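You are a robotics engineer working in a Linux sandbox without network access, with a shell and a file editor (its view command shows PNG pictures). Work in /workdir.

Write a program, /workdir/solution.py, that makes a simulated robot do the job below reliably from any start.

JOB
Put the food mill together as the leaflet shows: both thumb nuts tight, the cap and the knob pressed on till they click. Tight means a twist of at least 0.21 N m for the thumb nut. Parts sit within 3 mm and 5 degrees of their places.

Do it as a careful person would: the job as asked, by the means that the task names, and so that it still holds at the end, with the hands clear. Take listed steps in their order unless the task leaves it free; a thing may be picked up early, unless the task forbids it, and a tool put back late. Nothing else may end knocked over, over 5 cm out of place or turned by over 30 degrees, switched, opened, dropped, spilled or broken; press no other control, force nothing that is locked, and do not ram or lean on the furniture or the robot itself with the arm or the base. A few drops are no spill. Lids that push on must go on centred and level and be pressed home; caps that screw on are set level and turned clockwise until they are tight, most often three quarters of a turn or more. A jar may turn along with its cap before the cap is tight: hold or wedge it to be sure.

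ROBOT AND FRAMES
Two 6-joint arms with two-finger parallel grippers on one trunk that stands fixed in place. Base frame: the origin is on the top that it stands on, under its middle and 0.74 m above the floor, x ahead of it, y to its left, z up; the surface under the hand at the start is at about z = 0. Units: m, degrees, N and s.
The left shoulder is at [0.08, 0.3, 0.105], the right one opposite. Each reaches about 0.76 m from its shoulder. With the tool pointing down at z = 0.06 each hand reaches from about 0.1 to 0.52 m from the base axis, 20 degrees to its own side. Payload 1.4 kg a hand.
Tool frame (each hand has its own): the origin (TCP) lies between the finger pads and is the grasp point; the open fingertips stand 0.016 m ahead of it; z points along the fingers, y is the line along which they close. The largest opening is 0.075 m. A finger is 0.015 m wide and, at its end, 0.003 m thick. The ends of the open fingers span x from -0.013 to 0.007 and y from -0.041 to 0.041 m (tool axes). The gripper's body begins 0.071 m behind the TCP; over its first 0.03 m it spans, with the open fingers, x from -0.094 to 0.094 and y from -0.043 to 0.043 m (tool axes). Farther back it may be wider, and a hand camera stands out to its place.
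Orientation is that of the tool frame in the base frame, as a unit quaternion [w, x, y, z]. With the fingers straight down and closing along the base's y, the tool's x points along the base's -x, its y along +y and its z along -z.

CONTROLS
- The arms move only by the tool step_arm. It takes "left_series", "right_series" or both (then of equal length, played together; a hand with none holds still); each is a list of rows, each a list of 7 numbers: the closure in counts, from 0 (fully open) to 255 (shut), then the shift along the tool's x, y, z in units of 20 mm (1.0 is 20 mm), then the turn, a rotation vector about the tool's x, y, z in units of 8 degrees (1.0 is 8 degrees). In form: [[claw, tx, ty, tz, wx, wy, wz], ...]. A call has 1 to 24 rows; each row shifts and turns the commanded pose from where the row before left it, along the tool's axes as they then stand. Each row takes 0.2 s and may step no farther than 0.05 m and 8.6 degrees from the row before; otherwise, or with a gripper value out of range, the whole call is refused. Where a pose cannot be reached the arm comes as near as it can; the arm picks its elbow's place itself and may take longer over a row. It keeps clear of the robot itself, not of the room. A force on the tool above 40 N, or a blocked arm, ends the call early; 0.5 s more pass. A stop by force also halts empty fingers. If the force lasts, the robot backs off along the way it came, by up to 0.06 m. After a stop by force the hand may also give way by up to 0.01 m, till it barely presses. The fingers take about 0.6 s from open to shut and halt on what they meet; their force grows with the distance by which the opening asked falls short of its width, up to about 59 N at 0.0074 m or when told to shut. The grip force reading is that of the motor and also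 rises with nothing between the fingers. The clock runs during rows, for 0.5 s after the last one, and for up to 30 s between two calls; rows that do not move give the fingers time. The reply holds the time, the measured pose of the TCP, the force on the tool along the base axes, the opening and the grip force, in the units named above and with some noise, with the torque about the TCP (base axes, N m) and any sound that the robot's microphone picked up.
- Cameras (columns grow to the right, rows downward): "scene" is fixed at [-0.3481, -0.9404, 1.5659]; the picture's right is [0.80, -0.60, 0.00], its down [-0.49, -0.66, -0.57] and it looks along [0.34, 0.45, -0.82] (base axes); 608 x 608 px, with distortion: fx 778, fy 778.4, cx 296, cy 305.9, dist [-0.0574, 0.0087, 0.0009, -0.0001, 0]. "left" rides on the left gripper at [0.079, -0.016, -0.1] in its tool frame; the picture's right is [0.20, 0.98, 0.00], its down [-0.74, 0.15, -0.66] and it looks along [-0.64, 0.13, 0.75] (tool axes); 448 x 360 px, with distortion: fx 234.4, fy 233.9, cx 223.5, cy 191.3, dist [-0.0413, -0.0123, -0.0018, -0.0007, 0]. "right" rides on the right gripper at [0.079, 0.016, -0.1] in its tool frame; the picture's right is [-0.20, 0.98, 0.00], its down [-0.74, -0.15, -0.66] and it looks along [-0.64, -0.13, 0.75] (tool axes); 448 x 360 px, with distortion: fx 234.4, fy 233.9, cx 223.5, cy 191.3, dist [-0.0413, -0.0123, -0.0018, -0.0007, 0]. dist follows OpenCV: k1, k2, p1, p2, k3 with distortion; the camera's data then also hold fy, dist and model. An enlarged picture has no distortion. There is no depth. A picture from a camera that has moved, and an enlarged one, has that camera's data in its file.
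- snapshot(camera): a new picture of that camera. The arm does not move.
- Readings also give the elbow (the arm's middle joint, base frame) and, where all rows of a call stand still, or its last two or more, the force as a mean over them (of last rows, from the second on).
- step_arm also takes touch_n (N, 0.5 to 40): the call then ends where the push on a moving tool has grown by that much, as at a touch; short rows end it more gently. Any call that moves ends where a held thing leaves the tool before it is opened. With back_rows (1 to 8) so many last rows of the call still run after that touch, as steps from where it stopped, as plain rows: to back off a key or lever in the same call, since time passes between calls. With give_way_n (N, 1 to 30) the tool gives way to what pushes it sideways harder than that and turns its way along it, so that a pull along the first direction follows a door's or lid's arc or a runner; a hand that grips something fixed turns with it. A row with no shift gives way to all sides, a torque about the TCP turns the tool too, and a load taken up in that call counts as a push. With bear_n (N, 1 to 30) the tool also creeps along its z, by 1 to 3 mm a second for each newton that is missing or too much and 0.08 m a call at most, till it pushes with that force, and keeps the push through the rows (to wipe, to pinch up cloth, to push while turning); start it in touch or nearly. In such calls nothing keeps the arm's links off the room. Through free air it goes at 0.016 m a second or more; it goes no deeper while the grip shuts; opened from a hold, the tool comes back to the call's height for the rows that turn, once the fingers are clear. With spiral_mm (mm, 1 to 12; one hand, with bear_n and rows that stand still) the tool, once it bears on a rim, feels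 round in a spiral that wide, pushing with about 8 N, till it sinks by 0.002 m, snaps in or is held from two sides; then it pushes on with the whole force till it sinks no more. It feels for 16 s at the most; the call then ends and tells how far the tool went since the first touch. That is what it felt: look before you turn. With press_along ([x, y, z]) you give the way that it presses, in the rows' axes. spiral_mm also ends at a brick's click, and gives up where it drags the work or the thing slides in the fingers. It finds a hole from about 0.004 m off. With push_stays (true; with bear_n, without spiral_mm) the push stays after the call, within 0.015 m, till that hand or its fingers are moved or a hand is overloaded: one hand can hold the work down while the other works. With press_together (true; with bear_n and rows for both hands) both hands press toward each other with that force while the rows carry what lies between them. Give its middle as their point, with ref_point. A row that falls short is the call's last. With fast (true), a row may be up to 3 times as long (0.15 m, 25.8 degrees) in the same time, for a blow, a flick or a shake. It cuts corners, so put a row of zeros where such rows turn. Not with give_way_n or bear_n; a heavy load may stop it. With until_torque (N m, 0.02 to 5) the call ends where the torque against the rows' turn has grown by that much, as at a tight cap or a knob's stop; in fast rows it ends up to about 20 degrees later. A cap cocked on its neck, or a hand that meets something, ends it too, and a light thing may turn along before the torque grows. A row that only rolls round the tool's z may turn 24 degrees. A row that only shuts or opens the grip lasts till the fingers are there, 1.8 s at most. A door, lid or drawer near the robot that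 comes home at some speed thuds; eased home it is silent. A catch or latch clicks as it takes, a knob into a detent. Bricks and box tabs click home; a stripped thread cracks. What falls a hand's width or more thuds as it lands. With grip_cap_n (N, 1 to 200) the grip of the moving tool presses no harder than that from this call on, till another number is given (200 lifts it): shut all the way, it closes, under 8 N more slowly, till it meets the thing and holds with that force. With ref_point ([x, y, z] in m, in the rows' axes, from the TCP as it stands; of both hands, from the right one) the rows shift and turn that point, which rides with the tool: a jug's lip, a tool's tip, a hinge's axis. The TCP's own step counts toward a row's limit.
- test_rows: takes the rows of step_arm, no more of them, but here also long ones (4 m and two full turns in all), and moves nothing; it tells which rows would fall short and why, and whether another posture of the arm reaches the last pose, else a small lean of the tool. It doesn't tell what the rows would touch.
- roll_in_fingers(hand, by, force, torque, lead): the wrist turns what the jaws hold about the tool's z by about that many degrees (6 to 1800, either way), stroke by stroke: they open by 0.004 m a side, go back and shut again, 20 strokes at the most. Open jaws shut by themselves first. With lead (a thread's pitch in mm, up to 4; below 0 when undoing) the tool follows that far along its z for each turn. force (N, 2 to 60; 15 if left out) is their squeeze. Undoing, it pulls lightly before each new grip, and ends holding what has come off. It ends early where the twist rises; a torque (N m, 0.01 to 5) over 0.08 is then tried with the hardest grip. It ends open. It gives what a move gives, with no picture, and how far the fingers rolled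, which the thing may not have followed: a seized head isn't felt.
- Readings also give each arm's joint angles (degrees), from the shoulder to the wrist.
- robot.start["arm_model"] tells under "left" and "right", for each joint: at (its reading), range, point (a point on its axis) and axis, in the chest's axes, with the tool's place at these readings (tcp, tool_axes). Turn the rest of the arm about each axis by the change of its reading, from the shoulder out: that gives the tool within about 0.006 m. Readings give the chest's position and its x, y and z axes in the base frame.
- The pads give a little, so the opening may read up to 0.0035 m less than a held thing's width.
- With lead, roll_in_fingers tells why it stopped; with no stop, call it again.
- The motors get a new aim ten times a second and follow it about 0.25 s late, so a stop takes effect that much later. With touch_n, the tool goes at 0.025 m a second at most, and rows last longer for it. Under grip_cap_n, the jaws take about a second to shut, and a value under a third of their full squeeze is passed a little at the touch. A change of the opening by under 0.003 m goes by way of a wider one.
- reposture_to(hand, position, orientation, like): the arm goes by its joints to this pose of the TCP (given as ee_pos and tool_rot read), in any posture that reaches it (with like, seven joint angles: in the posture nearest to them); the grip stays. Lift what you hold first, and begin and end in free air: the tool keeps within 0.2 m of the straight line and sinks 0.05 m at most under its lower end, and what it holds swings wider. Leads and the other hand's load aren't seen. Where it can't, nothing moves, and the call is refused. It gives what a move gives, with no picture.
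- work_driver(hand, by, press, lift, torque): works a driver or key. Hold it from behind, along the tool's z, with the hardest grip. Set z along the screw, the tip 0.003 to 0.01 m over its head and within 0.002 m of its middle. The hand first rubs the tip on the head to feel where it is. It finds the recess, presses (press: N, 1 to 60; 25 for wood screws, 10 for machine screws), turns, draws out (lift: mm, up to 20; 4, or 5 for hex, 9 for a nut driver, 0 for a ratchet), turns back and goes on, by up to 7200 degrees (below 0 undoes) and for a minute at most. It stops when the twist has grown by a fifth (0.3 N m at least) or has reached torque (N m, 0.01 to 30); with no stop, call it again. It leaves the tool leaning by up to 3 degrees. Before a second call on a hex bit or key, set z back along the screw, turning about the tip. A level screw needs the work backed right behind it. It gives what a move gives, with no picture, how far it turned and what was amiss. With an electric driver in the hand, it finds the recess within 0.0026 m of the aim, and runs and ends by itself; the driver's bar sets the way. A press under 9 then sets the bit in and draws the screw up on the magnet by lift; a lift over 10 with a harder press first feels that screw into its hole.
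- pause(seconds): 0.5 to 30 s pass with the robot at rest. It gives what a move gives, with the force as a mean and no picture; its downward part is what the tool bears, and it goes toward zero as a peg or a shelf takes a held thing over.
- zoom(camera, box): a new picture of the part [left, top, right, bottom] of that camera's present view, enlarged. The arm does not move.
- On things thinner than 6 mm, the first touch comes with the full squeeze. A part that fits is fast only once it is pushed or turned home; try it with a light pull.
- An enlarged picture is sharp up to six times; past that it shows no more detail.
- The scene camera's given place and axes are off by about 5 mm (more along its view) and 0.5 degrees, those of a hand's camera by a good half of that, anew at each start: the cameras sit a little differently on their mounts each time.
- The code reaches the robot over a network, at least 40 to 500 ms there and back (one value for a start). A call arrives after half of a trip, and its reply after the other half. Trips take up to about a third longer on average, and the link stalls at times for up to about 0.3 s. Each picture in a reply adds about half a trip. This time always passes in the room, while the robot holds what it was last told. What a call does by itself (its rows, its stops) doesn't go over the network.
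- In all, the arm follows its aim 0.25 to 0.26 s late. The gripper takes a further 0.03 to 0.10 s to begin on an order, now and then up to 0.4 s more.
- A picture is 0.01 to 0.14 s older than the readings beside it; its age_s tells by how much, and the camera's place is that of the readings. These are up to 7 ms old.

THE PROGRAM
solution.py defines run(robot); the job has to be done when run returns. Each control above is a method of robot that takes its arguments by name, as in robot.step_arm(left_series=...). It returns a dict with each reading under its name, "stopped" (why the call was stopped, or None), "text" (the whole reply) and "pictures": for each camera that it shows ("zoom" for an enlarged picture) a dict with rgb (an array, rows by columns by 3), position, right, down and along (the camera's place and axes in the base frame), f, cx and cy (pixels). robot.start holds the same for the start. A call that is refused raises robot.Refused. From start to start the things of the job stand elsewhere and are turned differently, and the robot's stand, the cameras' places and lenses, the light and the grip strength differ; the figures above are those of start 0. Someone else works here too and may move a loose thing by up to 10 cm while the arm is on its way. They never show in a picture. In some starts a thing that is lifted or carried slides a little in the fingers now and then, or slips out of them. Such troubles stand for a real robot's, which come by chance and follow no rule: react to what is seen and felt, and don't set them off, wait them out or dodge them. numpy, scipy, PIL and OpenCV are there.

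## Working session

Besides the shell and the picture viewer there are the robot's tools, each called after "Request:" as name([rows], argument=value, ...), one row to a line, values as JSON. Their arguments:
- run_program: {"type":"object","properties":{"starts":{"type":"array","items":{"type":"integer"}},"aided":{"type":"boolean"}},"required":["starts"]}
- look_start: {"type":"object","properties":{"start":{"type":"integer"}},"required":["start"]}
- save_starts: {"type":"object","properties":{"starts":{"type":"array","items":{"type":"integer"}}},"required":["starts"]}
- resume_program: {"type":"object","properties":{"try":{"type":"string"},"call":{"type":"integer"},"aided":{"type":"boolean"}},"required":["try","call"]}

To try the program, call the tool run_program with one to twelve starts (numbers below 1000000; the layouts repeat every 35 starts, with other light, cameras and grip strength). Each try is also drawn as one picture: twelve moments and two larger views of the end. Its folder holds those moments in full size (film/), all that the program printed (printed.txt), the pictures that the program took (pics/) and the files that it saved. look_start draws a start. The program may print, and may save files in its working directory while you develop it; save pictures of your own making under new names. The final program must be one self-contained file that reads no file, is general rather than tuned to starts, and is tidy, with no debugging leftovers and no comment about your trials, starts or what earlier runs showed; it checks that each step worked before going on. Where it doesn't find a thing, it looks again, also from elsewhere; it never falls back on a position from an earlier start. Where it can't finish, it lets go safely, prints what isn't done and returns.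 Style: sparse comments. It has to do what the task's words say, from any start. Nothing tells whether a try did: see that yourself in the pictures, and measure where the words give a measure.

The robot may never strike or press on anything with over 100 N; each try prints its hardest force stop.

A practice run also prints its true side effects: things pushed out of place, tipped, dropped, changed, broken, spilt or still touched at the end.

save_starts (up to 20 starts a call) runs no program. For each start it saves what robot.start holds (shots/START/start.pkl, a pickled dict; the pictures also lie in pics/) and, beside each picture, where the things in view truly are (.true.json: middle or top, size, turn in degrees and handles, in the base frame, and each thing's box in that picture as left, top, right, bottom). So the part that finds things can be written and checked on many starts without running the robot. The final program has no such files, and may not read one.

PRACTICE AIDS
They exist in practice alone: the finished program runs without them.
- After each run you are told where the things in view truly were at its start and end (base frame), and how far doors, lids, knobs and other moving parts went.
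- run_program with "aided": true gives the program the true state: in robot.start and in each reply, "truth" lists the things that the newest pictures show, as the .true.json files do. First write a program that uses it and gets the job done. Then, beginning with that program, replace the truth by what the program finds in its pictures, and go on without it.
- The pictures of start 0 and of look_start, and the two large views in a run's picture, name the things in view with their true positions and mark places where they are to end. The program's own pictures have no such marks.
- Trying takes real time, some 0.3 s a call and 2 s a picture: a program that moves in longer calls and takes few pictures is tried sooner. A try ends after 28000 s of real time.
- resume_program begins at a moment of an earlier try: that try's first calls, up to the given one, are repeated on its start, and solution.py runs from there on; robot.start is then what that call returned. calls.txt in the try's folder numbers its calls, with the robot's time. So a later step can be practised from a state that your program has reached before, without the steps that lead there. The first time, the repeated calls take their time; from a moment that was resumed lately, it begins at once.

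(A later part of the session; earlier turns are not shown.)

```bash
cd /workdir && cat src/80_grips.py src/60_sight.py; cat dev/hooks.py; cat dev/lg.sh
```

```text
# ---------------------------------------------------------------- ways to hold the parts

class Grip:
    """width, opening: in mm. grasps: tool poses in the part's frame. turns: the part's symmetries."""

    def __init__(self, kind, width, opening, turns, frames, pitches, aheads, steep=90):
        self.width, self.opening, self.turns = width * MM, opening * MM, turns
        pitch, ahead = (np.tile(a.ravel(), len(frames)) for a in np.meshgrid(pitches, aheads))
        grasps = np.repeat(frames, len(pitch) // len(frames), 0) @ DOWN @ turn(1, pitch * DEG) @ rise(-ahead * MM)
        hand, near = gripper(opening, 1).dots(6 * MM), cKDTree(SHAPES[kind].dots(3 * MM))
        free = near.query(move(grasps, hand), distance_upper_bound=0.01)[0].min(1) > 2 * MM
        self.grasps, pitch = grasps[free], abs(pitch[free])
        self.costs = np.minimum(pitch, 180 - pitch) / 40 + (ahead[free] - min(aheads)) / 8
        self.seat_costs = np.where(pitch <= steep, 2 * pitch / steep, np.inf)


def axial(*heights):
    return rise(np.multiply(heights, MM))


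def on_rim(radius, height, slope, bearings):
    at = shift([0, radius * MM, height * MM]) @ turn(0, -slope * DEG)
    return each(turn(2, bearings), each(at, turn(2, degrees(0, 360, 180))) @ shift([-3 * MM, 0, 0]))


def along(xs, height):
    return each(shift([[x * MM, 0, height * MM] for x in xs]), turn(2, degrees(0, 360, 180)))


def reversible(length):
    return np.vstack([ROUND, each(rise(length * MM) @ turn(0, np.pi), ROUND)])


ROUND, HALVES, QUARTERS = (turn(2, degrees(0, 360, step)) for step in (15, 180, 90))
ALL_WAYS = np.r_[-180:180:7.5]
GRIPS = {kind: Grip(kind, *rest) for kind, *rest in [
    ('tube', 21.7, 38, reversible(95), axial(62, 76), np.r_[-90:91:7.5], [4]),
    ('bowl', 4, 26, ROUND, on_rim(65.3, 36.5, 21.5, 0), np.r_[-40:41:8], [8]),
    ('hopper', 2.5, 26, HALVES, on_rim(74.2, 50.2, 32.5, degrees(-52, 53, 13)), np.r_[-40:41:8], [8]),
    ('sieve', 12.2, 28, ROUND, axial(11), np.r_[-45:46:7.5], [9.5, 12]),
    ('paddle', 12.8, 28, HALVES, each(axial(50), ROUND[:12]), np.r_[-75:76:7.5], [4]),
    ('bush', 23.8, 38, reversible(27), axial(15), np.r_[-90:91:7.5], [4, 7, 10]),
    ('bridge', 27.7, 44, HALVES, along([0, -25, 25], 5), np.r_[-35:36:5], [5, 8, 12]),
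    ('nut', 29.8, 44, ROUND, axial(11), np.r_[ALL_WAYS, -4, 4, -11, 11], [7, 9.5, 12], 11),
    ('crank', 24.2, 38, ROUND[:1], along([28], 5.5), np.r_[-35:36:5], [6, 9, 12]),
    ('knob', 29.8, 44, ROUND, axial(27), ALL_WAYS, [4, 8], 53),
    ('cap', 21.8, 36, ROUND, axial(8), ALL_WAYS, [8, 10, 12.5], 53)]}


def holds(part):
    """The part's equivalent poses."""
    T = part.T
    if len(GRIPS[part.kind].turns) > 4 and abs(T[2, 2]) < 0.99:
        T = T @ turn(2, np.arctan2(T[2, 1], T[2, 0]))
    return each(T, GRIPS[part.kind].turns)


def rate(space, kind, poses, travel=0.03, most_lean=0, wary=None):
    """Per pose of a part and grasp: how awkward it is to hold it there and raise it; inf where that cannot be done."""
    arm, grip = space.arm, GRIPS[kind]
    tools, pivots = each(poses, grip.grasps), np.repeat(poses, len(grip.grasps), 0)
    q, costs = arm.solve(tools), np.zeros(len(tools))
    k = np.flatnonzero((arm.leeway(q) > 1) & (tools[:, 2, 2] < -0.4))
    hand, narrow = arm.hand(grip.opening).dots(9 * MM), grip.width + 7 * MM
    k = k[space.over(tools[k], arm.hand(narrow).dots(9 * MM), 2 * MM) > MM]
    hinges = pivots[:, :3, 0] if kind == 'bridge' else None
    for stop, most, weight in ((rise(travel + 3 * MM) @ tools, most_lean, 0.5), (tools @ rise(-0.02), 12, 0),
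                               (tools @ rise(-0.045), 20, 0)):
        about = pivots[k, :3, 3] + travel * UP if weight else stop[k, :3, 3]
        there, leans = arm.lean(stop[k], about, most, hinges[k] if weight and kind == 'bridge' else None)
        ok = np.isfinite(leans)
        ok[ok] = space.clear(there[ok], 2 * MM, narrow, under=MM)
        k = k[ok]
        costs[k] += weight * leans[ok] + 2 / (2 + arm.leeway(there[ok]))
    gaps = space.from_robot(q[k])
    k, gaps = k[gaps > 0], gaps[gaps > 0]
    costs[k] += 8 / (2 + arm.leeway(q[k])) + 60 * np.maximum(0.04 - gaps, 0) + abs(q[k, 4:]) @ [0.8, 0.3]
    costs[k] += 25 * np.maximum(norm(tools[k, :2, 3] - arm.base[:2], axis=1) - 0.45, 0)
    for margin, penalty in ((2, 2.5), (4, 1.2), (6, 0.6), (10, 0.3)):
        costs[k] += penalty * (space.over(tools[k], hand, margin * MM) < MM)
    if wary:
        costs[k] += 100 * np.maximum(-wary.over(tools[k], hand, 4 * MM), 0)
    out = np.full(len(tools), np.inf)
    out[k] = costs[k]
    return out.reshape(len(poses), -1)


# ---------------------------------------------------------------- looking

def rig_colours(rgb):
    """Masks of the board's green and the foot's red."""
    r, g, b = np.moveaxis(cv2.blur(rgb, (3, 3)).astype(np.float32) + 2, -1, 0)
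    return (g > 1.12 * r) & (g > 1.06 * b), (r > 1.45 * g) & (r * b > 1.45 * g * g) & (r > 45)


def overhead(view, image, z, shrink=1):
    """The image laid out on the grid's cells at this height; 0 outside the view."""
    H = view.on_level(z) @ FROM_CELL @ np.diag([shrink, shrink, 1])
    size = GRID[1] // shrink, GRID[0] // shrink
    out = cv2.warpPerspective(image, H, size, flags=cv2.INTER_NEAREST | cv2.WARP_INVERSE_MAP)
    rows, columns = np.arange(size[1], dtype=np.float32), np.arange(size[0], dtype=np.float32)
    depth = np.add.outer(np.float32(H[2, 1]) * rows + np.float32(H[2, 2]), np.float32(H[2, 0]) * columns)
    return out * ((depth > 0.02) & (depth < (0.5 if view.arm else 9)))


class Sight:
    """The cameras, their calibration, and the moves that looking takes."""

    def __init__(self, robot):
        self.robot, self.arms = robot, []
        self.arms += [Arm(robot, name, self.report) for name in ('left', 'right')]
        self.wholes = {arm: View(robot.start['pictures'][arm.name if arm else 'scene']) for arm in self.arms + [None]}
        self.mast = Body(Mesh(*[rod(*piece) for piece in MAST]), np.eye(4))
        self.scene_fix, self.foot, self.board = np.eye(4), None, None
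        self.parts, self.loads, self.pools, self.ceiling = [], {}, {}, 0.115
        near = np.min([norm(places() - arm.base[:2], axis=-1) for arm in self.arms], axis=0) < 0.43
        self.clutter = self.unseen = np.where(near, 0.16, 0.3).astype(np.float32)
        self.slopes, self.squeeze, self.sounds = self.clutter, None, []

    def report(self, reply):
        for arm in self.arms:
            if arm.name + '_ee_pos' in reply:
                arm.read(reply)
        self.sounds += [sound for sound in ('snap', 'click', 'pop') if sound in str(reply.get('heard'))]
        log('HEARD', reply['heard']) if reply.get('heard') else None  # DEV

    def other(self, arm):
        return self.arms[arm is self.arms[0]]

    def standing(self, but=()):
        return [b for b in [self.foot] + self.parts if b is not None and b not in but]

    def heights(self, but=()):
        """Around a part in a tight spot, the clutter is taken at its lowest likely height."""
        tight = self.squeeze is not None and norm(places() - self.squeeze[:2], axis=-1) < 0.16
        return stamp(np.maximum(np.where(tight, self.slopes, self.clutter), self.ceiling), self.standing(but))

    def space(self, arm, but=()):
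        return Space(self.heights(but), arm, self.other(arm))

    def snap(self, arm, box=None):
        """A picture from this arm's camera (None: the scene camera), enlarged if a box is given."""
        name = arm.name if arm else 'scene'
        reply = self.robot.snapshot(camera=name) if box is None else self.robot.zoom(camera=name, box=box)
        self.report(reply)
        view = View(reply['pictures'][name if box is None else 'zoom'])
        view.screens = [self.mast] + [b for a in self.arms for b in a.bodies()[:3 if a is arm else None]]
        if arm:
            view.arm, view.q, view.width = arm, arm.solve(shift(arm.drift) @ view.T @ inv(arm.given_lens)), arm.width
            self.repose(view)
        else:
            view.T = self.scene_fix @ view.T
        keep_view(view)  # DEV
        return view

    def repose(self, view):
        arm = view.arm
        view.T = arm.tool(view.q + arm.offset) @ arm.lens
        view.riders = [(arm.hand(view.width), inv(arm.lens))]

    def open_to(self, camera, point, radius, carrier):
        """How much of the place around the point the robot leaves open to a camera with this pose."""
        P = move(inv(camera), point + radius * SIDES[::8] * [1, 1, 0.6])
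        screens = [(b.mesh, inv(camera) @ b.T) for a in self.arms if a is not carrier for b in a.bodies()]
        screens += [(carrier.hand(), inv(carrier.lens))] if carrier else []
        return 1 - np.any([hidden(P, mesh, M, 0) for mesh, M in screens], axis=0).mean()

    def zoom(self, arm, point, radius):
        """An enlarged picture around the point; None if that is out of view."""
        whole = self.wholes[arm]
        camera = arm.tool() @ arm.lens if arm else self.scene_fix @ whole.T
        P = move(inv(camera), point)
        if P[2] < 0.03 or not whole.shows(whole.pixel(P), 8) or self.open_to(camera, point, radius / 2, arm) < 0.15:
            return None
        half = np.clip(whole.f * radius * norm(P) / P[2] ** 2 / whole.size[1], 1 / 12, 0.5) * whole.size
        u = np.clip(whole.pixel(P), half, whole.size - half)
        return self.snap(arm, np.round(np.r_[u - half, u + half]).astype(int).tolist())

    def go(self, arm, goal, space=None):
        """Takes a free way to this posture; False if there is none."""
        load, space = self.loads.get(arm), space or self.space(arm)
        if abs(arm.q - goal).max() < 1.5 * DEG:
            return True
        arm.anchor()
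        for shyness in (0.0, 0.015, 0.03):
            way = space.route(goal, load, shyness)
            if way is None:
                return False
            dense = np.vstack([np.linspace(a, b, 24 // len(way) + 1)[1:] for a, b in zip([arm.q] + way, way)])
            if space.from_robot(dense).min() > 0.045 or arm.allows(dense):
                break
        else:
            return False
        for q in way:
            stopped = arm.glide([q], 0.75 if load else 1.0)['stopped']
            if stopped or abs(arm.q - q).max() > 4 * DEG:
                log('move stopped', stopped, (arm.q - q) / DEG)  # DEV
                raise Trouble(f'the {arm.name} arm was stopped on its way')
        return True

    def pool(self, arm):
        if arm not in self.pools:
            self.pools[arm] = postures(arm)
        return self.pools[arm]

    def outlooks(self, arm, space, point, near, far, spare=0.03):
        """Free postures whose camera has the point in the open part of its picture."""
        q, cameras = self.pool(arm)
        P = ((point - cameras[:, :3, 3])[:, None] @ cameras[:, :3, :3])[:, 0]
        x, y = P[:, 0] / P[:, 2], P[:, 1] / P[:, 2]
        good = (P[:, 2] > 0) & (abs(x) < 0.45) & (abs(y + 0.42) < 0.18) & (abs(norm(P, axis=1) - (near + far) / 2) < (far - near) / 2)
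        k = rng.permutation(np.flatnonzero(good))[:500]
        k = k[space.clear(q[k], 0.02, load=self.loads.get(arm))]
        k = k[space.sees(cameras[k, :3, 3], point, spare)] if spare else k
        return q[k], cameras[k]

    def rise_from_start(self):
        for arm in self.arms:
            T = arm.tool()
            outward = unit((T[:3, 3] - arm.base) * [1, 1, 0])
            arm.straight(rise(0.02) @ T, 0.5)
            arm.straight(shift(0.11 * UP - 0.03 * outward) @ spin(22 * DEG * np.cross(outward, UP), T[:3, 3]) @ T, 0.7)

    def sweep(self, arm, bearings):
        """Pictures from high up, all round the arm's own base."""
        views = []
        for k, bearing in enumerate(bearings):
            way = 1 - 2 * (k % 2)
            q = np.array([-arm.side * bearing, -32 + 6 * way, 108 - 4 * way, 80, 8 * way, -14 * way]) * DEG
            if self.go(arm, q):
                views.append(self.snap(arm))
        return views

    def find_foot(self, views):
        """The pose at which the foot covers most red and its board most green."""
        red, green, seen = np.zeros((3, GRID[0] // 4, GRID[1] // 4), np.float32)
        for view in views:
            shown = 1 - view.mask(view.obstacles(()))
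            for total, mask in zip((green, red, seen), (*rig_colours(view.rgb), 1)):
                total += overhead(view, shown * mask, 0.022, 4)
        red, green, best = red / (seen + 0.5), green / (seen + 0.5), (0.0, None)
        around = (np.moveaxis(np.indices((121, 121)), 0, -1) - 60) * 4 * CELL
        for yaw in degrees(0, 360, 5):
            x, y = np.moveaxis(around @ turn(2, yaw)[:2, :2], -1, 0) / MM
            foot, board = (abs(x) < 124) & (abs(y) < 69), (abs(x) < 408) & (abs(y - 65) < 153)
            rim = (abs(x) < 170) & (abs(y) < 115) & ~foot
            score = (cv2.filter2D(red, -1, (foot / foot.sum() - rim / rim.sum()).astype(np.float32), borderType=0)
                     + cv2.filter2D(green, -1, ((board & ~foot) / board.sum()).astype(np.float32), borderType=0))
            at = np.unravel_index(score.argmax(), score.shape)
            if score[at] > best[0]:
                best = score[at], shift([*(CORNER + 4 * CELL * np.array(at)), 0]) @ turn(2, yaw)
        log('foot', float(best[0]), best[1][:2, 3], rotvec(best[1]) / DEG)  # DEV
        if best[0] > 0.6:
            self.foot, self.board = Body(FOOT, best[1], 'foot'), Body(BOARD, best[1].copy(), 'board')
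        return self.foot is not None

    def calibrate_lens(self, arm, views):
        """Finds where the camera truly sits from the fingers in its pictures."""
        width = views[0].width / MM
        fingers = Body(Mesh(jaw(1, width, True), jaw(-1, width, True)), np.eye(4))
        for view in views:
            view.T, view.riders, view.screens, view.kept = arm.given_lens.copy(), [], [], view.screens
        shifts = lattice(6 * MM, 0.5 * MM) @ arm.given_lens[:3, :3].T
        best = sum(votes(view, fingers.mesh, fingers.T[None], shifts, 0.5 * MM) for view in views).argmax()
        carry(views, shift(-shifts[best]))
        mount = loose(views, views[0].T[:3, 3], [2.5, 2.5, 5], 0.15, views[0].T[:3, :3])
        outlines = align([(view, fingers) for view in views], [mount], (8, 5, 3, 3), pixels=True)
        arm.lens = views[0].T
        log('lens', arm.name, (arm.lens - arm.given_lens)[:3, 3] / MM, float(agreement(outlines)))  # DEV
        for view in views:
            view.screens = view.kept
            self.repose(view)

    def calibrate(self, views, rounds):
        """Fits joint offsets, scene camera and foot to all these views. rounds: lists of reaches in pixels."""
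        rig, plate = [self.foot, self.board], Body(Mesh(FOOT_PLATE), None)
        masks = {}

        def paint(view, body):
            if view not in masks:
                green, red = rig_colours(view.rgb)
                masks[view] = [cv2.GaussianBlur(cv2.morphologyEx(np.uint8(m) * 200, cv2.MORPH_CLOSE, np.ones((5, 5))), (0, 0), 1.2)
                               for m in (red, red | green)]
            return masks[view][body is self.board]

        for reaches in rounds:
            coarse, plate.T = reaches[0] > 10, self.foot.T.copy()
            joints = [Freedom({v: arm.sway(v.q + arm.offset) for v in views if v.arm is arm}, DOUBT, arm.errors)
                      for arm in self.arms]
            scene = [v for v in views if not v.arm]
            before = scene[0].T
            freedoms = joints + [loose(rig + [plate], self.foot.T[:3, 3], [30, 30, 0.5], [0.03, 0.03, 5]),
                                 loose(scene, before[:3, 3], 8, 0.7)]
            freedoms += [loose([v], v.T[:3, 3], 0.7, 0.2) for v in views if v.arm and not coarse]
            pairs = [(v, b) for v in views for b in (plate if coarse else self.foot, self.board)]
            others = () if coarse else self.standing() + [self.board]
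            outlines = align(pairs, freedoms, reaches, others, paint if coarse else None, pixels=True)
            self.scene_fix = scene[0].T @ inv(before) @ self.scene_fix
            for arm, freedom in zip(self.arms, joints):
                arm.correct(freedom.x)
            for view in views:
                if view.arm:
                    self.repose(view)
            log('cal', reaches, *[np.round(a.errors / np.repeat([DEG, MM], [6, 3]), 1) for a in self.arms], self.foot.T[:3, 3], rotvec(self.foot.T)[2] / DEG, float(agreement(outlines)))  # DEV
        spots = (places() - self.board.middle[:2]) @ self.board.T[:2, :2]
        self.floor = np.float32(BOARD_TOP * MM * (abs(spots) < np.ptp(BOARD.points, axis=0)[:2] / 2).all(2))
        self.pools = {}
        return agreement([o for o in outlines if o.body is self.foot])

    def park(self, arm):
        """Draws the arm back, turned away from the other one."""
        return self.go(arm, arm.parked)
import pickle, time, sys, glob
from PIL import Image
np.set_printoptions(precision=3, suppress=True, linewidth=190)
LOG = [None]; NOW = [0.0, 0]
def log(*a):
    s = ' '.join(f'{x:.3f}' if isinstance(x, float) else str(x) for x in a)
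    if LOG[0]: print(f'{NOW[0]:6.1f} #{NOW[1]} c{time.process_time():.0f}', s, file=LOG[0], flush=True)
    else: print(s)
def draw(view, bodies, scale=1, others=()):
    im = cv2.resize(view.rgb, None, fx=scale, fy=scale, interpolation=cv2.INTER_CUBIC); im = np.uint8(255 * (im / 255) ** 0.7)
    for b in bodies:
        o = Outline(view, b, others, 900)
        for u in np.round((o.u + 0.5) * scale - 0.5).astype(int): im[u[1], u[0]] = (0, 255, 255)
    return im
def sheet(ims, cols, out, scale=1):
    h, w = max(i.shape[0] for i in ims), max(i.shape[1] for i in ims)
    ims = [np.pad(i, ((0, h - i.shape[0]), (0, w - i.shape[1]), (0, 0))) for i in ims]; ims += [ims[0] * 0] * (-len(ims) % cols)
    a = np.vstack([np.hstack(ims[i:i + cols]) for i in range(0, len(ims), cols)])
    Image.fromarray(cv2.resize(a, None, fx=scale, fy=scale, interpolation=cv2.INTER_AREA)).save(out)
class Fake:
    def __init__(s, start): s.start = start
VIEWS = []
def keep_view(v): v.n = NOW[1]
class Tape:
    """Records every reply, so that a try can be replayed offline."""
    def __init__(s, robot):
        s.r, s.start, s.Refused = robot, robot.start, robot.Refused
        s.f = open('tape.pkl', 'wb'); pickle.dump(dict(robot.start), s.f); LOG[0] = open('log.txt', 'w')
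    def __getattr__(s, name):
        def call(**a):
            NOW[1] += 1
            t0 = time.time()
            try: r = getattr(s.r, name)(**a)
            except s.r.Refused as e:
                pickle.dump((name, a, str(e)), s.f); log('REFUSED', name, str(e)); raise
            d = dict(r); d['pictures'] = {k: {x: y for x, y in p.items() if x != 'rgb'} for k, p in r.get('pictures', {}).items()}
            d['wall'] = time.time() - t0; note_truth(r)
            pickle.dump((name, a, d), s.f); s.f.flush(); NOW[0] = r.get('time_s', NOW[0])
            if r.get('stopped'): log('stopped:', r['stopped'])
            return r
        return call
class Replay:
    class Refused(Exception): pass
    def __init__(s, run, strict=True):
        s.dir = f'/workdir/runs/{run}'; f = open(s.dir + '/tape.pkl', 'rb'); s.start = pickle.load(f); s.calls = []; s.strict = strict; NOW[1] = 0
        while True:
            try: s.calls.append(pickle.load(f))
            except Exception: break
    def reply(s, k):
        name, a, d = s.calls[k - 1]
        if isinstance(d, str): raise s.Refused(d)
        files = [f for f in sorted(glob.glob(f'{s.dir}/pics/*.png'), key=lambda f: int(f.split('/')[-1].split('_')[0])) if '/000_' not in f]
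        n = sum(len(c[2]['pictures']) for c in s.calls[:k - 1] if not isinstance(c[2], str))
        d = dict(d); d['pictures'] = {c: dict(p, rgb=np.array(Image.open(files[n]).convert('RGB'))) for c, p in d['pictures'].items()}
        return d
    def __getattr__(s, name):
        def call(**a):
            NOW[1] += 1
            if NOW[1] > len(s.calls) or s.calls[NOW[1] - 1][0] != name: raise EOFError(f'tape ends or diverges at {NOW[1]}')
            r = s.reply(NOW[1]); NOW[0] = r.get('time_s', NOW[0]); return r
        return call
def load_views(run):
    """All pictures of a taped try as views of a fresh Sight."""
    R = Replay(run); S = Survey(R); V = []
    for k, (name, a, d) in enumerate(R.calls):
        if isinstance(d, str): continue
        if name in ('snapshot', 'zoom'):
            NOW[1] = k; V.append(S.snap({x.name: x for x in S.arms}.get(a['camera']), a.get('box')))
        else: S.report(d)
    return S, V, R
KINDS = dict(zip(['catch bowl','spacer tube','mill hopper','sieve disc','mill paddle','thrust bush','mill bridge','mill crank','thumb nut','spindle cap','crank knob'], 'bowl tube hopper sieve paddle bush bridge crank nut cap knob'.split()))
def truth(s):
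    import json
    T = []
    for c in ('scene', 'left', 'right'):
        for t in json.load(open(f'/workdir/shots/{s}/pics/000_{c}.true.json'))['things']:
            if t['name'] in KINDS and not any(t['name'] == u['name'] and t['centre'] == u['centre'] for u in T): T.append(dict(t, kind=KINDS[t['name']]))
    return T
def dump(S, name, *extra):
    r = S.robot; S.robot = None; S.pools = {}
    for a in S.arms: a.robot = None
    pickle.dump((S, *extra), open(name, 'wb')); S.robot = r
    for a in S.arms: a.robot = r
def heights_picture(S):
    h = stamp(S.clutter, S.standing()); im = cv2.applyColorMap(np.uint8(np.clip(np.sqrt(h / 0.2), 0, 1) * 255), cv2.COLORMAP_TURBO)[..., ::-1]
    return np.ascontiguousarray(im[160:560, 50:950][::-1, ::-1])
def flags_picture(v):
    im = v.rgb // 3
    for f, c in ((FOREIGN, (90, 90, 160)), (GROUND, (0, 90, 0)), (DARK, (0, 0, 0)), (PALE, (255, 255, 255)), (RED, (255, 0, 0)), (TAN, (255, 200, 0))): im[v.flags & f > 0] = c
    return im
def keep_fit(views, bodies, others, name):
    if LOG[0] and views:
        os.makedirs('fits', exist_ok=True)
        sheet([draw(v, bodies, 1 if v.arm else 0.735, others) for v in views], 3, f'fits/{NOW[1]:04d}_{name}_{bodies[-1].kind}.jpg')
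def checkpoint(S, name, *extra):
    if LOG[0]:
        close, S.close = S.close, []; hands = [a.hands for a in S.arms]
        for a in S.arms: a.hands = {}
        pools = S.pools; dump(S, f'cp_{NOW[1] + BASE[0]:04d}_{name}.pkl', *extra); S.close = close; S.pools = pools
        for a, h in zip(S.arms, hands): a.hands = h
BASE = [0]
def restore(robot, pattern):
    f = sorted(glob.glob('/workdir/runs/' + pattern))[-1]; S, *extra = pickle.load(open(f, 'rb')); BASE[0] = int(f.split('cp_')[1][:4])
    S.robot = robot
    for a in S.arms: a.robot = robot
    for b in S.parts + list(S.loads.values()): b.mesh = SHAPES[b.kind]
    S.first = getattr(S, 'first', None)
    return (S, *extra)
TRUTH = {}
def note_truth(r):
    seen = {}
    for t in r.get('truth') or []:
        seen.setdefault(KINDS.get(t['name'], t['name']), []).append(t)
    TRUTH.update(seen)
def true(kind):
    return ' ; '.join(f"{kind} {np.array(t['centre'])*1000} yaw {t.get('yaw')} tilt {t.get('tilt')} z {t.get('foot_top_z')}" for t in TRUTH.get(kind, []))
def start_number(): return int(os.getcwd().split('start')[-1].split('_')[0])
#!/bin/bash
# lg.sh RUN [from-pattern] [grep -v pattern]
sed -n "/${2:-=== step 0}/,\$p" /workdir/runs/$1/log.txt | grep -v "  blot\|^  File\|^    \|Traceback\|direct \|${3:-XXXX}" | sed -E 's/ c[0-9]+ / /; s/ foot \[.*//; s/([0-9]\.[0-9][0-9])[0-9]+/\1/g; s/ +/ /g; s/\[ /[/g' | cut -c1-${W:-150}
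```

Request:
run_program(starts=[1,3,4,5,6,8,9], aided=true)

```text
start 1: the program ran to its end; ended at 189 s after 100 calls; force stops 0; side effects: none; picture: runs/017_start1/film.png
truly, at the start (base frame, m): catch bowl middle [0.392, -0.207, 0.039], turned -90.0 degrees; spacer tube middle [0.272, -0.147, 0.064], turned -90.0 degrees; spacer tube middle [0.207, -0.147, 0.064], turned -90.0 degrees; mill hopper middle [0.38, 0.323, 0.046], turned -90.0 degrees; sieve disc middle [0.198, 0.261, 0.028], turned -98.0 degrees; mill paddle middle [0.136, 0.391, 0.045], turned 75.0 degrees; thrust bush middle [0.122, 0.02, 0.014], turned 127.0 degrees; mill bridge middle [0.412, 0.038, 0.031], turned -90.0 degrees; mill crank middle [0.393, -0.337, 0.042], turned 0.0 degrees; thumb nut middle [0.109, -0.119, 0.009], turned 24.0 degrees; thumb nut middle [0.416, -0.397, 0.009], turned 76.0 degrees; spindle cap middle [0.182, -0.364, 0.025], turned 103.0 degrees; yellow t-shirt middle [0.608, -0.29, 0.039]; shirt basket middle [0.599, -0.3, 0.033], turned -90.0 degrees; mill leaflet middle [0.597, 0.124, 0.133], turned -91.0 degrees; red napkin middle [0.353, 0.562, 0.035]
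truly, at the end (base frame, m): catch bowl middle [0.392, -0.207, 0.039], turned -90.0 degrees; spacer tube middle [0.272, -0.147, 0.064], turned -90.0 degrees; spacer tube middle [0.207, -0.147, 0.064], turned -90.0 degrees; mill hopper middle [0.38, 0.323, 0.046], turned -90.0 degrees; sieve disc middle [0.198, 0.261, 0.028], turned -98.0 degrees; mill paddle middle [0.136, 0.391, 0.045], turned 75.0 degrees; thrust bush middle [0.122, 0.02, 0.014], turned 127.0 degrees; mill bridge middle [0.412, 0.038, 0.031], turned -90.0 degrees; mill crank middle [0.393, -0.337, 0.042], turned 0.0 degrees; thumb nut middle [0.416, -0.397, 0.009], turned 76.0 degrees; spindle cap middle [0.182, -0.364, 0.025], turned 103.0 degrees; crank knob middle [0.201, -0.243, 0.037], turned 45.0 degrees; red napkin middle [0.353, 0.562, 0.035]; mill foot middle [0.257, 0.038, 0.085], turned -90.0 degrees; blue tea towel middle [0.407, 0.594, 0.019]; linen basket middle [0.427, 0.573, 0.033], turned 0.0 degrees
FAILED

start 3: the program ran to its end; ended at 159 s after 98 calls; force stops 0; side effects: none; picture: runs/017_start3/film.png
truly, at the start (base frame, m): catch bowl middle [0.392, -0.507, 0.039], turned -90.0 degrees; spacer tube middle [0.272, -0.447, 0.064], turned -90.0 degrees; spacer tube middle [0.207, -0.447, 0.064], turned -90.0 degrees; mill hopper middle [0.38, 0.023, 0.046], turned -90.0 degrees; sieve disc middle [0.19, -0.065, 0.028], turned -16.0 degrees; mill paddle middle [0.127, 0.095, 0.045], turned 93.0 degrees; thrust bush middle [0.135, -0.536, 0.014], turned -92.0 degrees; mill bridge middle [0.412, -0.262, 0.031], turned -90.0 degrees; mill crank middle [0.393, -0.637, 0.042], turned 0.0 degrees; thumb nut middle [0.178, -0.647, 0.025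], turned 160.0 degrees; thumb nut middle [0.267, -0.636, 0.025], turned 82.0 degrees; spindle cap middle [0.244, -0.718, 0.009], turned 168.0 degrees; crank knob middle [0.369, -0.726, 0.021], turned 151.0 degrees; blue tea towel middle [0.407, 0.294, 0.019]; red napkin middle [0.353, 0.262, 0.035]; linen basket middle [0.427, 0.273, 0.033], turned 0.0 degrees
truly, at the end (base frame, m): catch bowl middle [0.392, -0.507, 0.039], turned -90.0 degrees; spacer tube middle [0.272, -0.447, 0.064], turned -90.0 degrees; spacer tube middle [0.207, -0.447, 0.064], turned -90.0 degrees; mill hopper middle [0.38, 0.023, 0.046], turned -90.0 degrees; sieve disc middle [0.19, -0.065, 0.028], turned -16.0 degrees; mill paddle middle [0.127, 0.095, 0.045], turned 93.0 degrees; thrust bush middle [0.135, -0.536, 0.014], turned -92.0 degrees; mill bridge middle [0.412, -0.262, 0.031], turned -90.0 degrees; mill crank middle [0.393, -0.637, 0.042], turned 0.0 degrees; thumb nut middle [0.178, -0.647, 0.025], turned 160.0 degrees; thumb nut middle [0.267, -0.636, 0.025], turned 82.0 degrees; spindle cap middle [0.244, -0.718, 0.009], turned 168.0 degrees; crank knob middle [0.369, -0.726, 0.021], turned 151.0 degrees; mill foot middle [0.257, -0.262, 0.085], turned -90.0 degrees; mill board middle [0.322, -0.262, 0.016], turned -90.0 degrees; red napkin middle [0.353, 0.262, 0.035]
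FAILED

start 4: the program ran to its end; ended at 234 s after 99 calls; force stops 0; side effects: none; picture: runs/017_start4/film.png
truly, at the start (base frame, m): catch bowl middle [0.392, -0.507, 0.039], turned -90.0 degrees; spacer tube middle [0.272, -0.447, 0.064], turned -90.0 degrees; spacer tube middle [0.207, -0.447, 0.064], turned -90.0 degrees; mill hopper middle [0.38, 0.023, 0.046], turned -90.0 degrees; sieve disc middle [0.232, -0.057, 0.028], turned -90.0 degrees; mill paddle middle [0.185, 0.11, 0.059], turned 6.0 degrees; thrust bush middle [0.252, -0.517, 0.03], turned 168.0 degrees; mill bridge middle [0.412, -0.262, 0.031], turned -90.0 degrees; mill crank middle [0.393, -0.637, 0.042], turned 0.0 degrees; thumb nut middle [0.41, -0.717, 0.009], turned 124.0 degrees; thumb nut middle [0.153, -0.498, 0.012], turned -19.0 degrees; spindle cap middle [0.122, -0.626, 0.009], turned -148.0 degrees; crank knob middle [0.217, -0.572, 0.037], turned 55.0 degrees; blue tea towel middle [0.407, 0.294, 0.019]; red napkin middle [0.353, 0.262, 0.035]; linen basket middle [0.427, 0.273, 0.033], turned 0.0 degrees
truly, at the end (base frame, m): catch bowl middle [0.392, -0.507, 0.039], turned -90.0 degrees; spacer tube middle [0.272, -0.447, 0.064], turned -90.0 degrees; spacer tube middle [0.207, -0.447, 0.064], turned -90.0 degrees; mill hopper middle [0.38, 0.023, 0.046], turned -90.0 degrees; sieve disc middle [0.232, -0.057, 0.028], turned -90.0 degrees; mill paddle middle [0.185, 0.11, 0.059], turned 6.0 degrees; thrust bush middle [0.252, -0.517, 0.03], turned 168.0 degrees; mill bridge middle [0.412, -0.262, 0.031], turned -90.0 degrees; mill crank middle [0.393, -0.637, 0.042], turned 0.0 degrees; thumb nut middle [0.41, -0.717, 0.009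], turned 124.0 degrees; thumb nut middle [0.153, -0.498, 0.012], turned -19.0 degrees; spindle cap middle [0.122, -0.626, 0.009], turned -148.0 degrees; crank knob middle [0.217, -0.572, 0.037], turned 55.0 degrees; mill foot middle [0.257, -0.262, 0.085], turned -90.0 degrees; red napkin middle [0.353, 0.262, 0.035]; mill board middle [0.322, -0.262, 0.016], turned -90.0 degrees
FAILED

start 5: the program ran to its end; ended at 176 s after 96 calls; force stops 0; side effects: none; picture: runs/017_start5/film.png
truly, at the start (base frame, m): catch bowl middle [0.392, -0.507, 0.039], turned -90.0 degrees; spacer tube middle [0.272, -0.447, 0.064], turned -90.0 degrees; spacer tube middle [0.207, -0.447, 0.064], turned -90.0 degrees; mill hopper middle [0.38, 0.023, 0.046], turned -90.0 degrees; sieve disc middle [0.144, 0.018, 0.022], turned 87.0 degrees; mill paddle middle [0.197, 0.179, 0.045], turned 157.0 degrees; thrust bush middle [0.138, -0.526, 0.011], turned 79.0 degrees; mill bridge middle [0.412, -0.262, 0.031], turned -90.0 degrees; mill crank middle [0.393, -0.637, 0.042], turned 0.0 degrees; thumb nut middle [0.362, -0.376, 0.025], turned 135.0 degrees; thumb nut middle [0.154, -0.565, 0.012], turned 158.0 degrees; spindle cap middle [0.105, -0.505, 0.009], turned -91.0 degrees; crank knob middle [0.279, -0.542, 0.037], turned 119.0 degrees; red napkin middle [0.353, 0.262, 0.035]; blue tea towel middle [0.407, 0.294, 0.019]; linen basket middle [0.427, 0.273, 0.033], turned 0.0 degrees
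truly, at the end (base frame, m): catch bowl middle [0.392, -0.507, 0.039], turned -90.0 degrees; spacer tube middle [0.272, -0.447, 0.064], turned -90.0 degrees; spacer tube middle [0.207, -0.447, 0.064], turned -90.0 degrees; mill hopper middle [0.38, 0.023, 0.046], turned -90.0 degrees; sieve disc middle [0.144, 0.018, 0.022], turned 87.0 degrees; mill paddle middle [0.197, 0.179, 0.045], turned 157.0 degrees; thrust bush middle [0.138, -0.526, 0.011], turned 79.0 degrees; mill bridge middle [0.412, -0.262, 0.031], turned -90.0 degrees; mill crank middle [0.393, -0.637, 0.042], turned 0.0 degrees; thumb nut middle [0.362, -0.376, 0.025], turned 135.0 degrees; thumb nut middle [0.154, -0.565, 0.012], turned 158.0 degrees; spindle cap middle [0.105, -0.505, 0.009], turned -91.0 degrees; crank knob middle [0.279, -0.542, 0.037], turned 119.0 degrees; mill foot middle [0.257, -0.262, 0.085], turned -90.0 degrees; mill board middle [0.322, -0.262, 0.016], turned -90.0 degrees; red napkin middle [0.353, 0.262, 0.035]
FAILED

start 6: the program ran to its end; ended at 187 s after 101 calls; force stops 0; side effects: none; picture: runs/017_start6/film.png
truly, at the start (base frame, m): catch bowl middle [0.392, -0.507, 0.039], turned -90.0 degrees; spacer tube middle [0.272, -0.447, 0.064], turned -90.0 degrees; spacer tube middle [0.207, -0.447, 0.064], turned -90.0 degrees; mill hopper middle [0.38, 0.023, 0.046], turned -90.0 degrees; sieve disc middle [0.159, 0.14, 0.026], turned 98.0 degrees; mill paddle middle [0.116, -0.008, 0.043], turned 73.0 degrees; thrust bush middle [0.177, -0.647, 0.03], turned -173.0 degrees; mill bridge middle [0.412, -0.262, 0.031], turned -90.0 degrees; mill crank middle [0.393, -0.637, 0.042], turned 0.0 degrees; thumb nut middle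 [0.214, -0.545, 0.025], turned 41.0 degrees; thumb nut middle [0.148, -0.493, 0.009], turned -144.0 degrees; spindle cap middle [0.357, -0.695, 0.009], turned 114.0 degrees; crank knob middle [0.29, -0.712, 0.021], turned 45.0 degrees; red napkin middle [0.353, 0.262, 0.035]; blue tea towel middle [0.407, 0.294, 0.019]; linen basket middle [0.427, 0.273, 0.033], turned 0.0 degrees
truly, at the end (base frame, m): catch bowl middle [0.392, -0.507, 0.039], turned -90.0 degrees; spacer tube middle [0.272, -0.447, 0.064], turned -90.0 degrees; spacer tube middle [0.207, -0.447, 0.064], turned -90.0 degrees; mill hopper middle [0.38, 0.023, 0.046], turned -90.0 degrees; sieve disc middle [0.159, 0.14, 0.026], turned 98.0 degrees; mill paddle middle [0.116, -0.008, 0.043], turned 73.0 degrees; thrust bush middle [0.177, -0.647, 0.03], turned -173.0 degrees; mill bridge middle [0.412, -0.262, 0.031], turned -90.0 degrees; mill crank middle [0.393, -0.637, 0.042], turned 0.0 degrees; thumb nut middle [0.214, -0.545, 0.025], turned 41.0 degrees; thumb nut middle [0.148, -0.493, 0.009], turned -144.0 degrees; spindle cap middle [0.357, -0.695, 0.009], turned 114.0 degrees; crank knob middle [0.29, -0.712, 0.021], turned 45.0 degrees; mill foot middle [0.257, -0.262, 0.085], turned -90.0 degrees; mill board middle [0.322, -0.262, 0.016], turned -90.0 degrees; red napkin middle [0.353, 0.262, 0.035]
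FAILED

start 8: the program ran to its end; ended at 162 s after 99 calls; force stops 0; side effects: none; picture: runs/017_start8/film.png
truly, at the start (base frame, m): catch bowl middle [0.392, -0.507, 0.039], turned -90.0 degrees; spacer tube middle [0.272, -0.447, 0.064], turned -90.0 degrees; spacer tube middle [0.207, -0.447, 0.064], turned -90.0 degrees; mill hopper middle [0.38, 0.023, 0.046], turned -90.0 degrees; sieve disc middle [0.232, -0.057, 0.028], turned -90.0 degrees; mill paddle middle [0.208, 0.13, 0.059], turned -75.0 degrees; thrust bush middle [0.472, -0.379, 0.03], turned 123.0 degrees; mill bridge middle [0.412, -0.262, 0.031], turned -90.0 degrees; mill crank middle [0.393, -0.637, 0.042], turned 0.0 degrees; thumb nut middle [0.436, -0.701, 0.009], turned 124.0 degrees; thumb nut middle [0.138, -0.563, 0.015], turned -87.0 degrees; spindle cap middle [0.245, -0.654, 0.025], turned 114.0 degrees; crank knob middle [0.17, -0.645, 0.037], turned 38.0 degrees; blue tea towel middle [0.407, 0.294, 0.019]; red napkin middle [0.353, 0.262, 0.035]; linen basket middle [0.427, 0.273, 0.033], turned 0.0 degrees
truly, at the end (base frame, m): catch bowl middle [0.392, -0.507, 0.039], turned -90.0 degrees; spacer tube middle [0.272, -0.447, 0.064], turned -90.0 degrees; spacer tube middle [0.207, -0.447, 0.064], turned -90.0 degrees; mill hopper middle [0.38, 0.023, 0.046], turned -90.0 degrees; sieve disc middle [0.232, -0.057, 0.028], turned -90.0 degrees; mill paddle middle [0.208, 0.13, 0.059], turned -75.0 degrees; thrust bush middle [0.472, -0.379, 0.03], turned 123.0 degrees; mill bridge middle [0.412, -0.262, 0.031], turned -90.0 degrees; mill crank middle [0.393, -0.637, 0.042], turned 0.0 degrees; thumb nut middle [0.436, -0.701,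 0.009], turned 124.0 degrees; thumb nut middle [0.138, -0.563, 0.015], turned -87.0 degrees; spindle cap middle [0.245, -0.654, 0.025], turned 114.0 degrees; crank knob middle [0.17, -0.645, 0.037], turned 38.0 degrees; mill foot middle [0.257, -0.262, 0.085], turned -90.0 degrees; mill board middle [0.322, -0.262, 0.016], turned -90.0 degrees; red napkin middle [0.353, 0.262, 0.035]
FAILED

start 9: the program ran to its end; ended at 168 s after 96 calls; force stops 0; side effects: none; picture: runs/017_start9/film.png
truly, at the start (base frame, m): catch bowl middle [0.392, -0.507, 0.039], turned -90.0 degrees; spacer tube middle [0.272, -0.447, 0.064], turned -90.0 degrees; spacer tube middle [0.207, -0.447, 0.064], turned -90.0 degrees; mill hopper middle [0.38, 0.023, 0.046], turned -90.0 degrees; sieve disc middle [0.205, -0.041, 0.028], turned 76.0 degrees; mill paddle middle [0.138, 0.108, 0.045], turned -125.0 degrees; thrust bush middle [0.444, -0.691, 0.014], turned 81.0 degrees; mill bridge middle [0.412, -0.262, 0.031], turned -90.0 degrees; mill crank middle [0.393, -0.637, 0.042], turned 0.0 degrees; thumb nut middle [0.256, -0.574, 0.025], turned -116.0 degrees; thumb nut middle [0.397, -0.707, 0.009], turned 35.0 degrees; spindle cap middle [0.459, -0.372, 0.025], turned -21.0 degrees; crank knob middle [0.325, -0.789, 0.015], turned 10.0 degrees; red napkin middle [0.353, 0.262, 0.035]; blue tea towel middle [0.407, 0.294, 0.019]; linen basket middle [0.427, 0.273, 0.033], turned 0.0 degrees
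truly, at the end (base frame, m): catch bowl middle [0.392, -0.507, 0.039], turned -90.0 degrees; spacer tube middle [0.272, -0.447, 0.064], turned -90.0 degrees; spacer tube middle [0.207, -0.447, 0.064], turned -90.0 degrees; mill hopper middle [0.38, 0.023, 0.046], turned -90.0 degrees; sieve disc middle [0.205, -0.041, 0.028], turned 76.0 degrees; mill paddle middle [0.138, 0.108, 0.045], turned -125.0 degrees; thrust bush middle [0.444, -0.691, 0.014], turned 81.0 degrees; mill bridge middle [0.412, -0.262, 0.031], turned -90.0 degrees; mill crank middle [0.393, -0.637, 0.042], turned 0.0 degrees; thumb nut middle [0.256, -0.574, 0.025], turned -116.0 degrees; thumb nut middle [0.397, -0.707, 0.009], turned 35.0 degrees; spindle cap middle [0.459, -0.372, 0.025], turned -21.0 degrees; crank knob middle [0.325, -0.789, 0.015], turned 10.0 degrees; mill foot middle [0.257, -0.262, 0.085], turned -90.0 degrees; mill board middle [0.322, -0.262, 0.016], turned -90.0 degrees; red napkin middle [0.353, 0.262, 0.035]
FAILED
```

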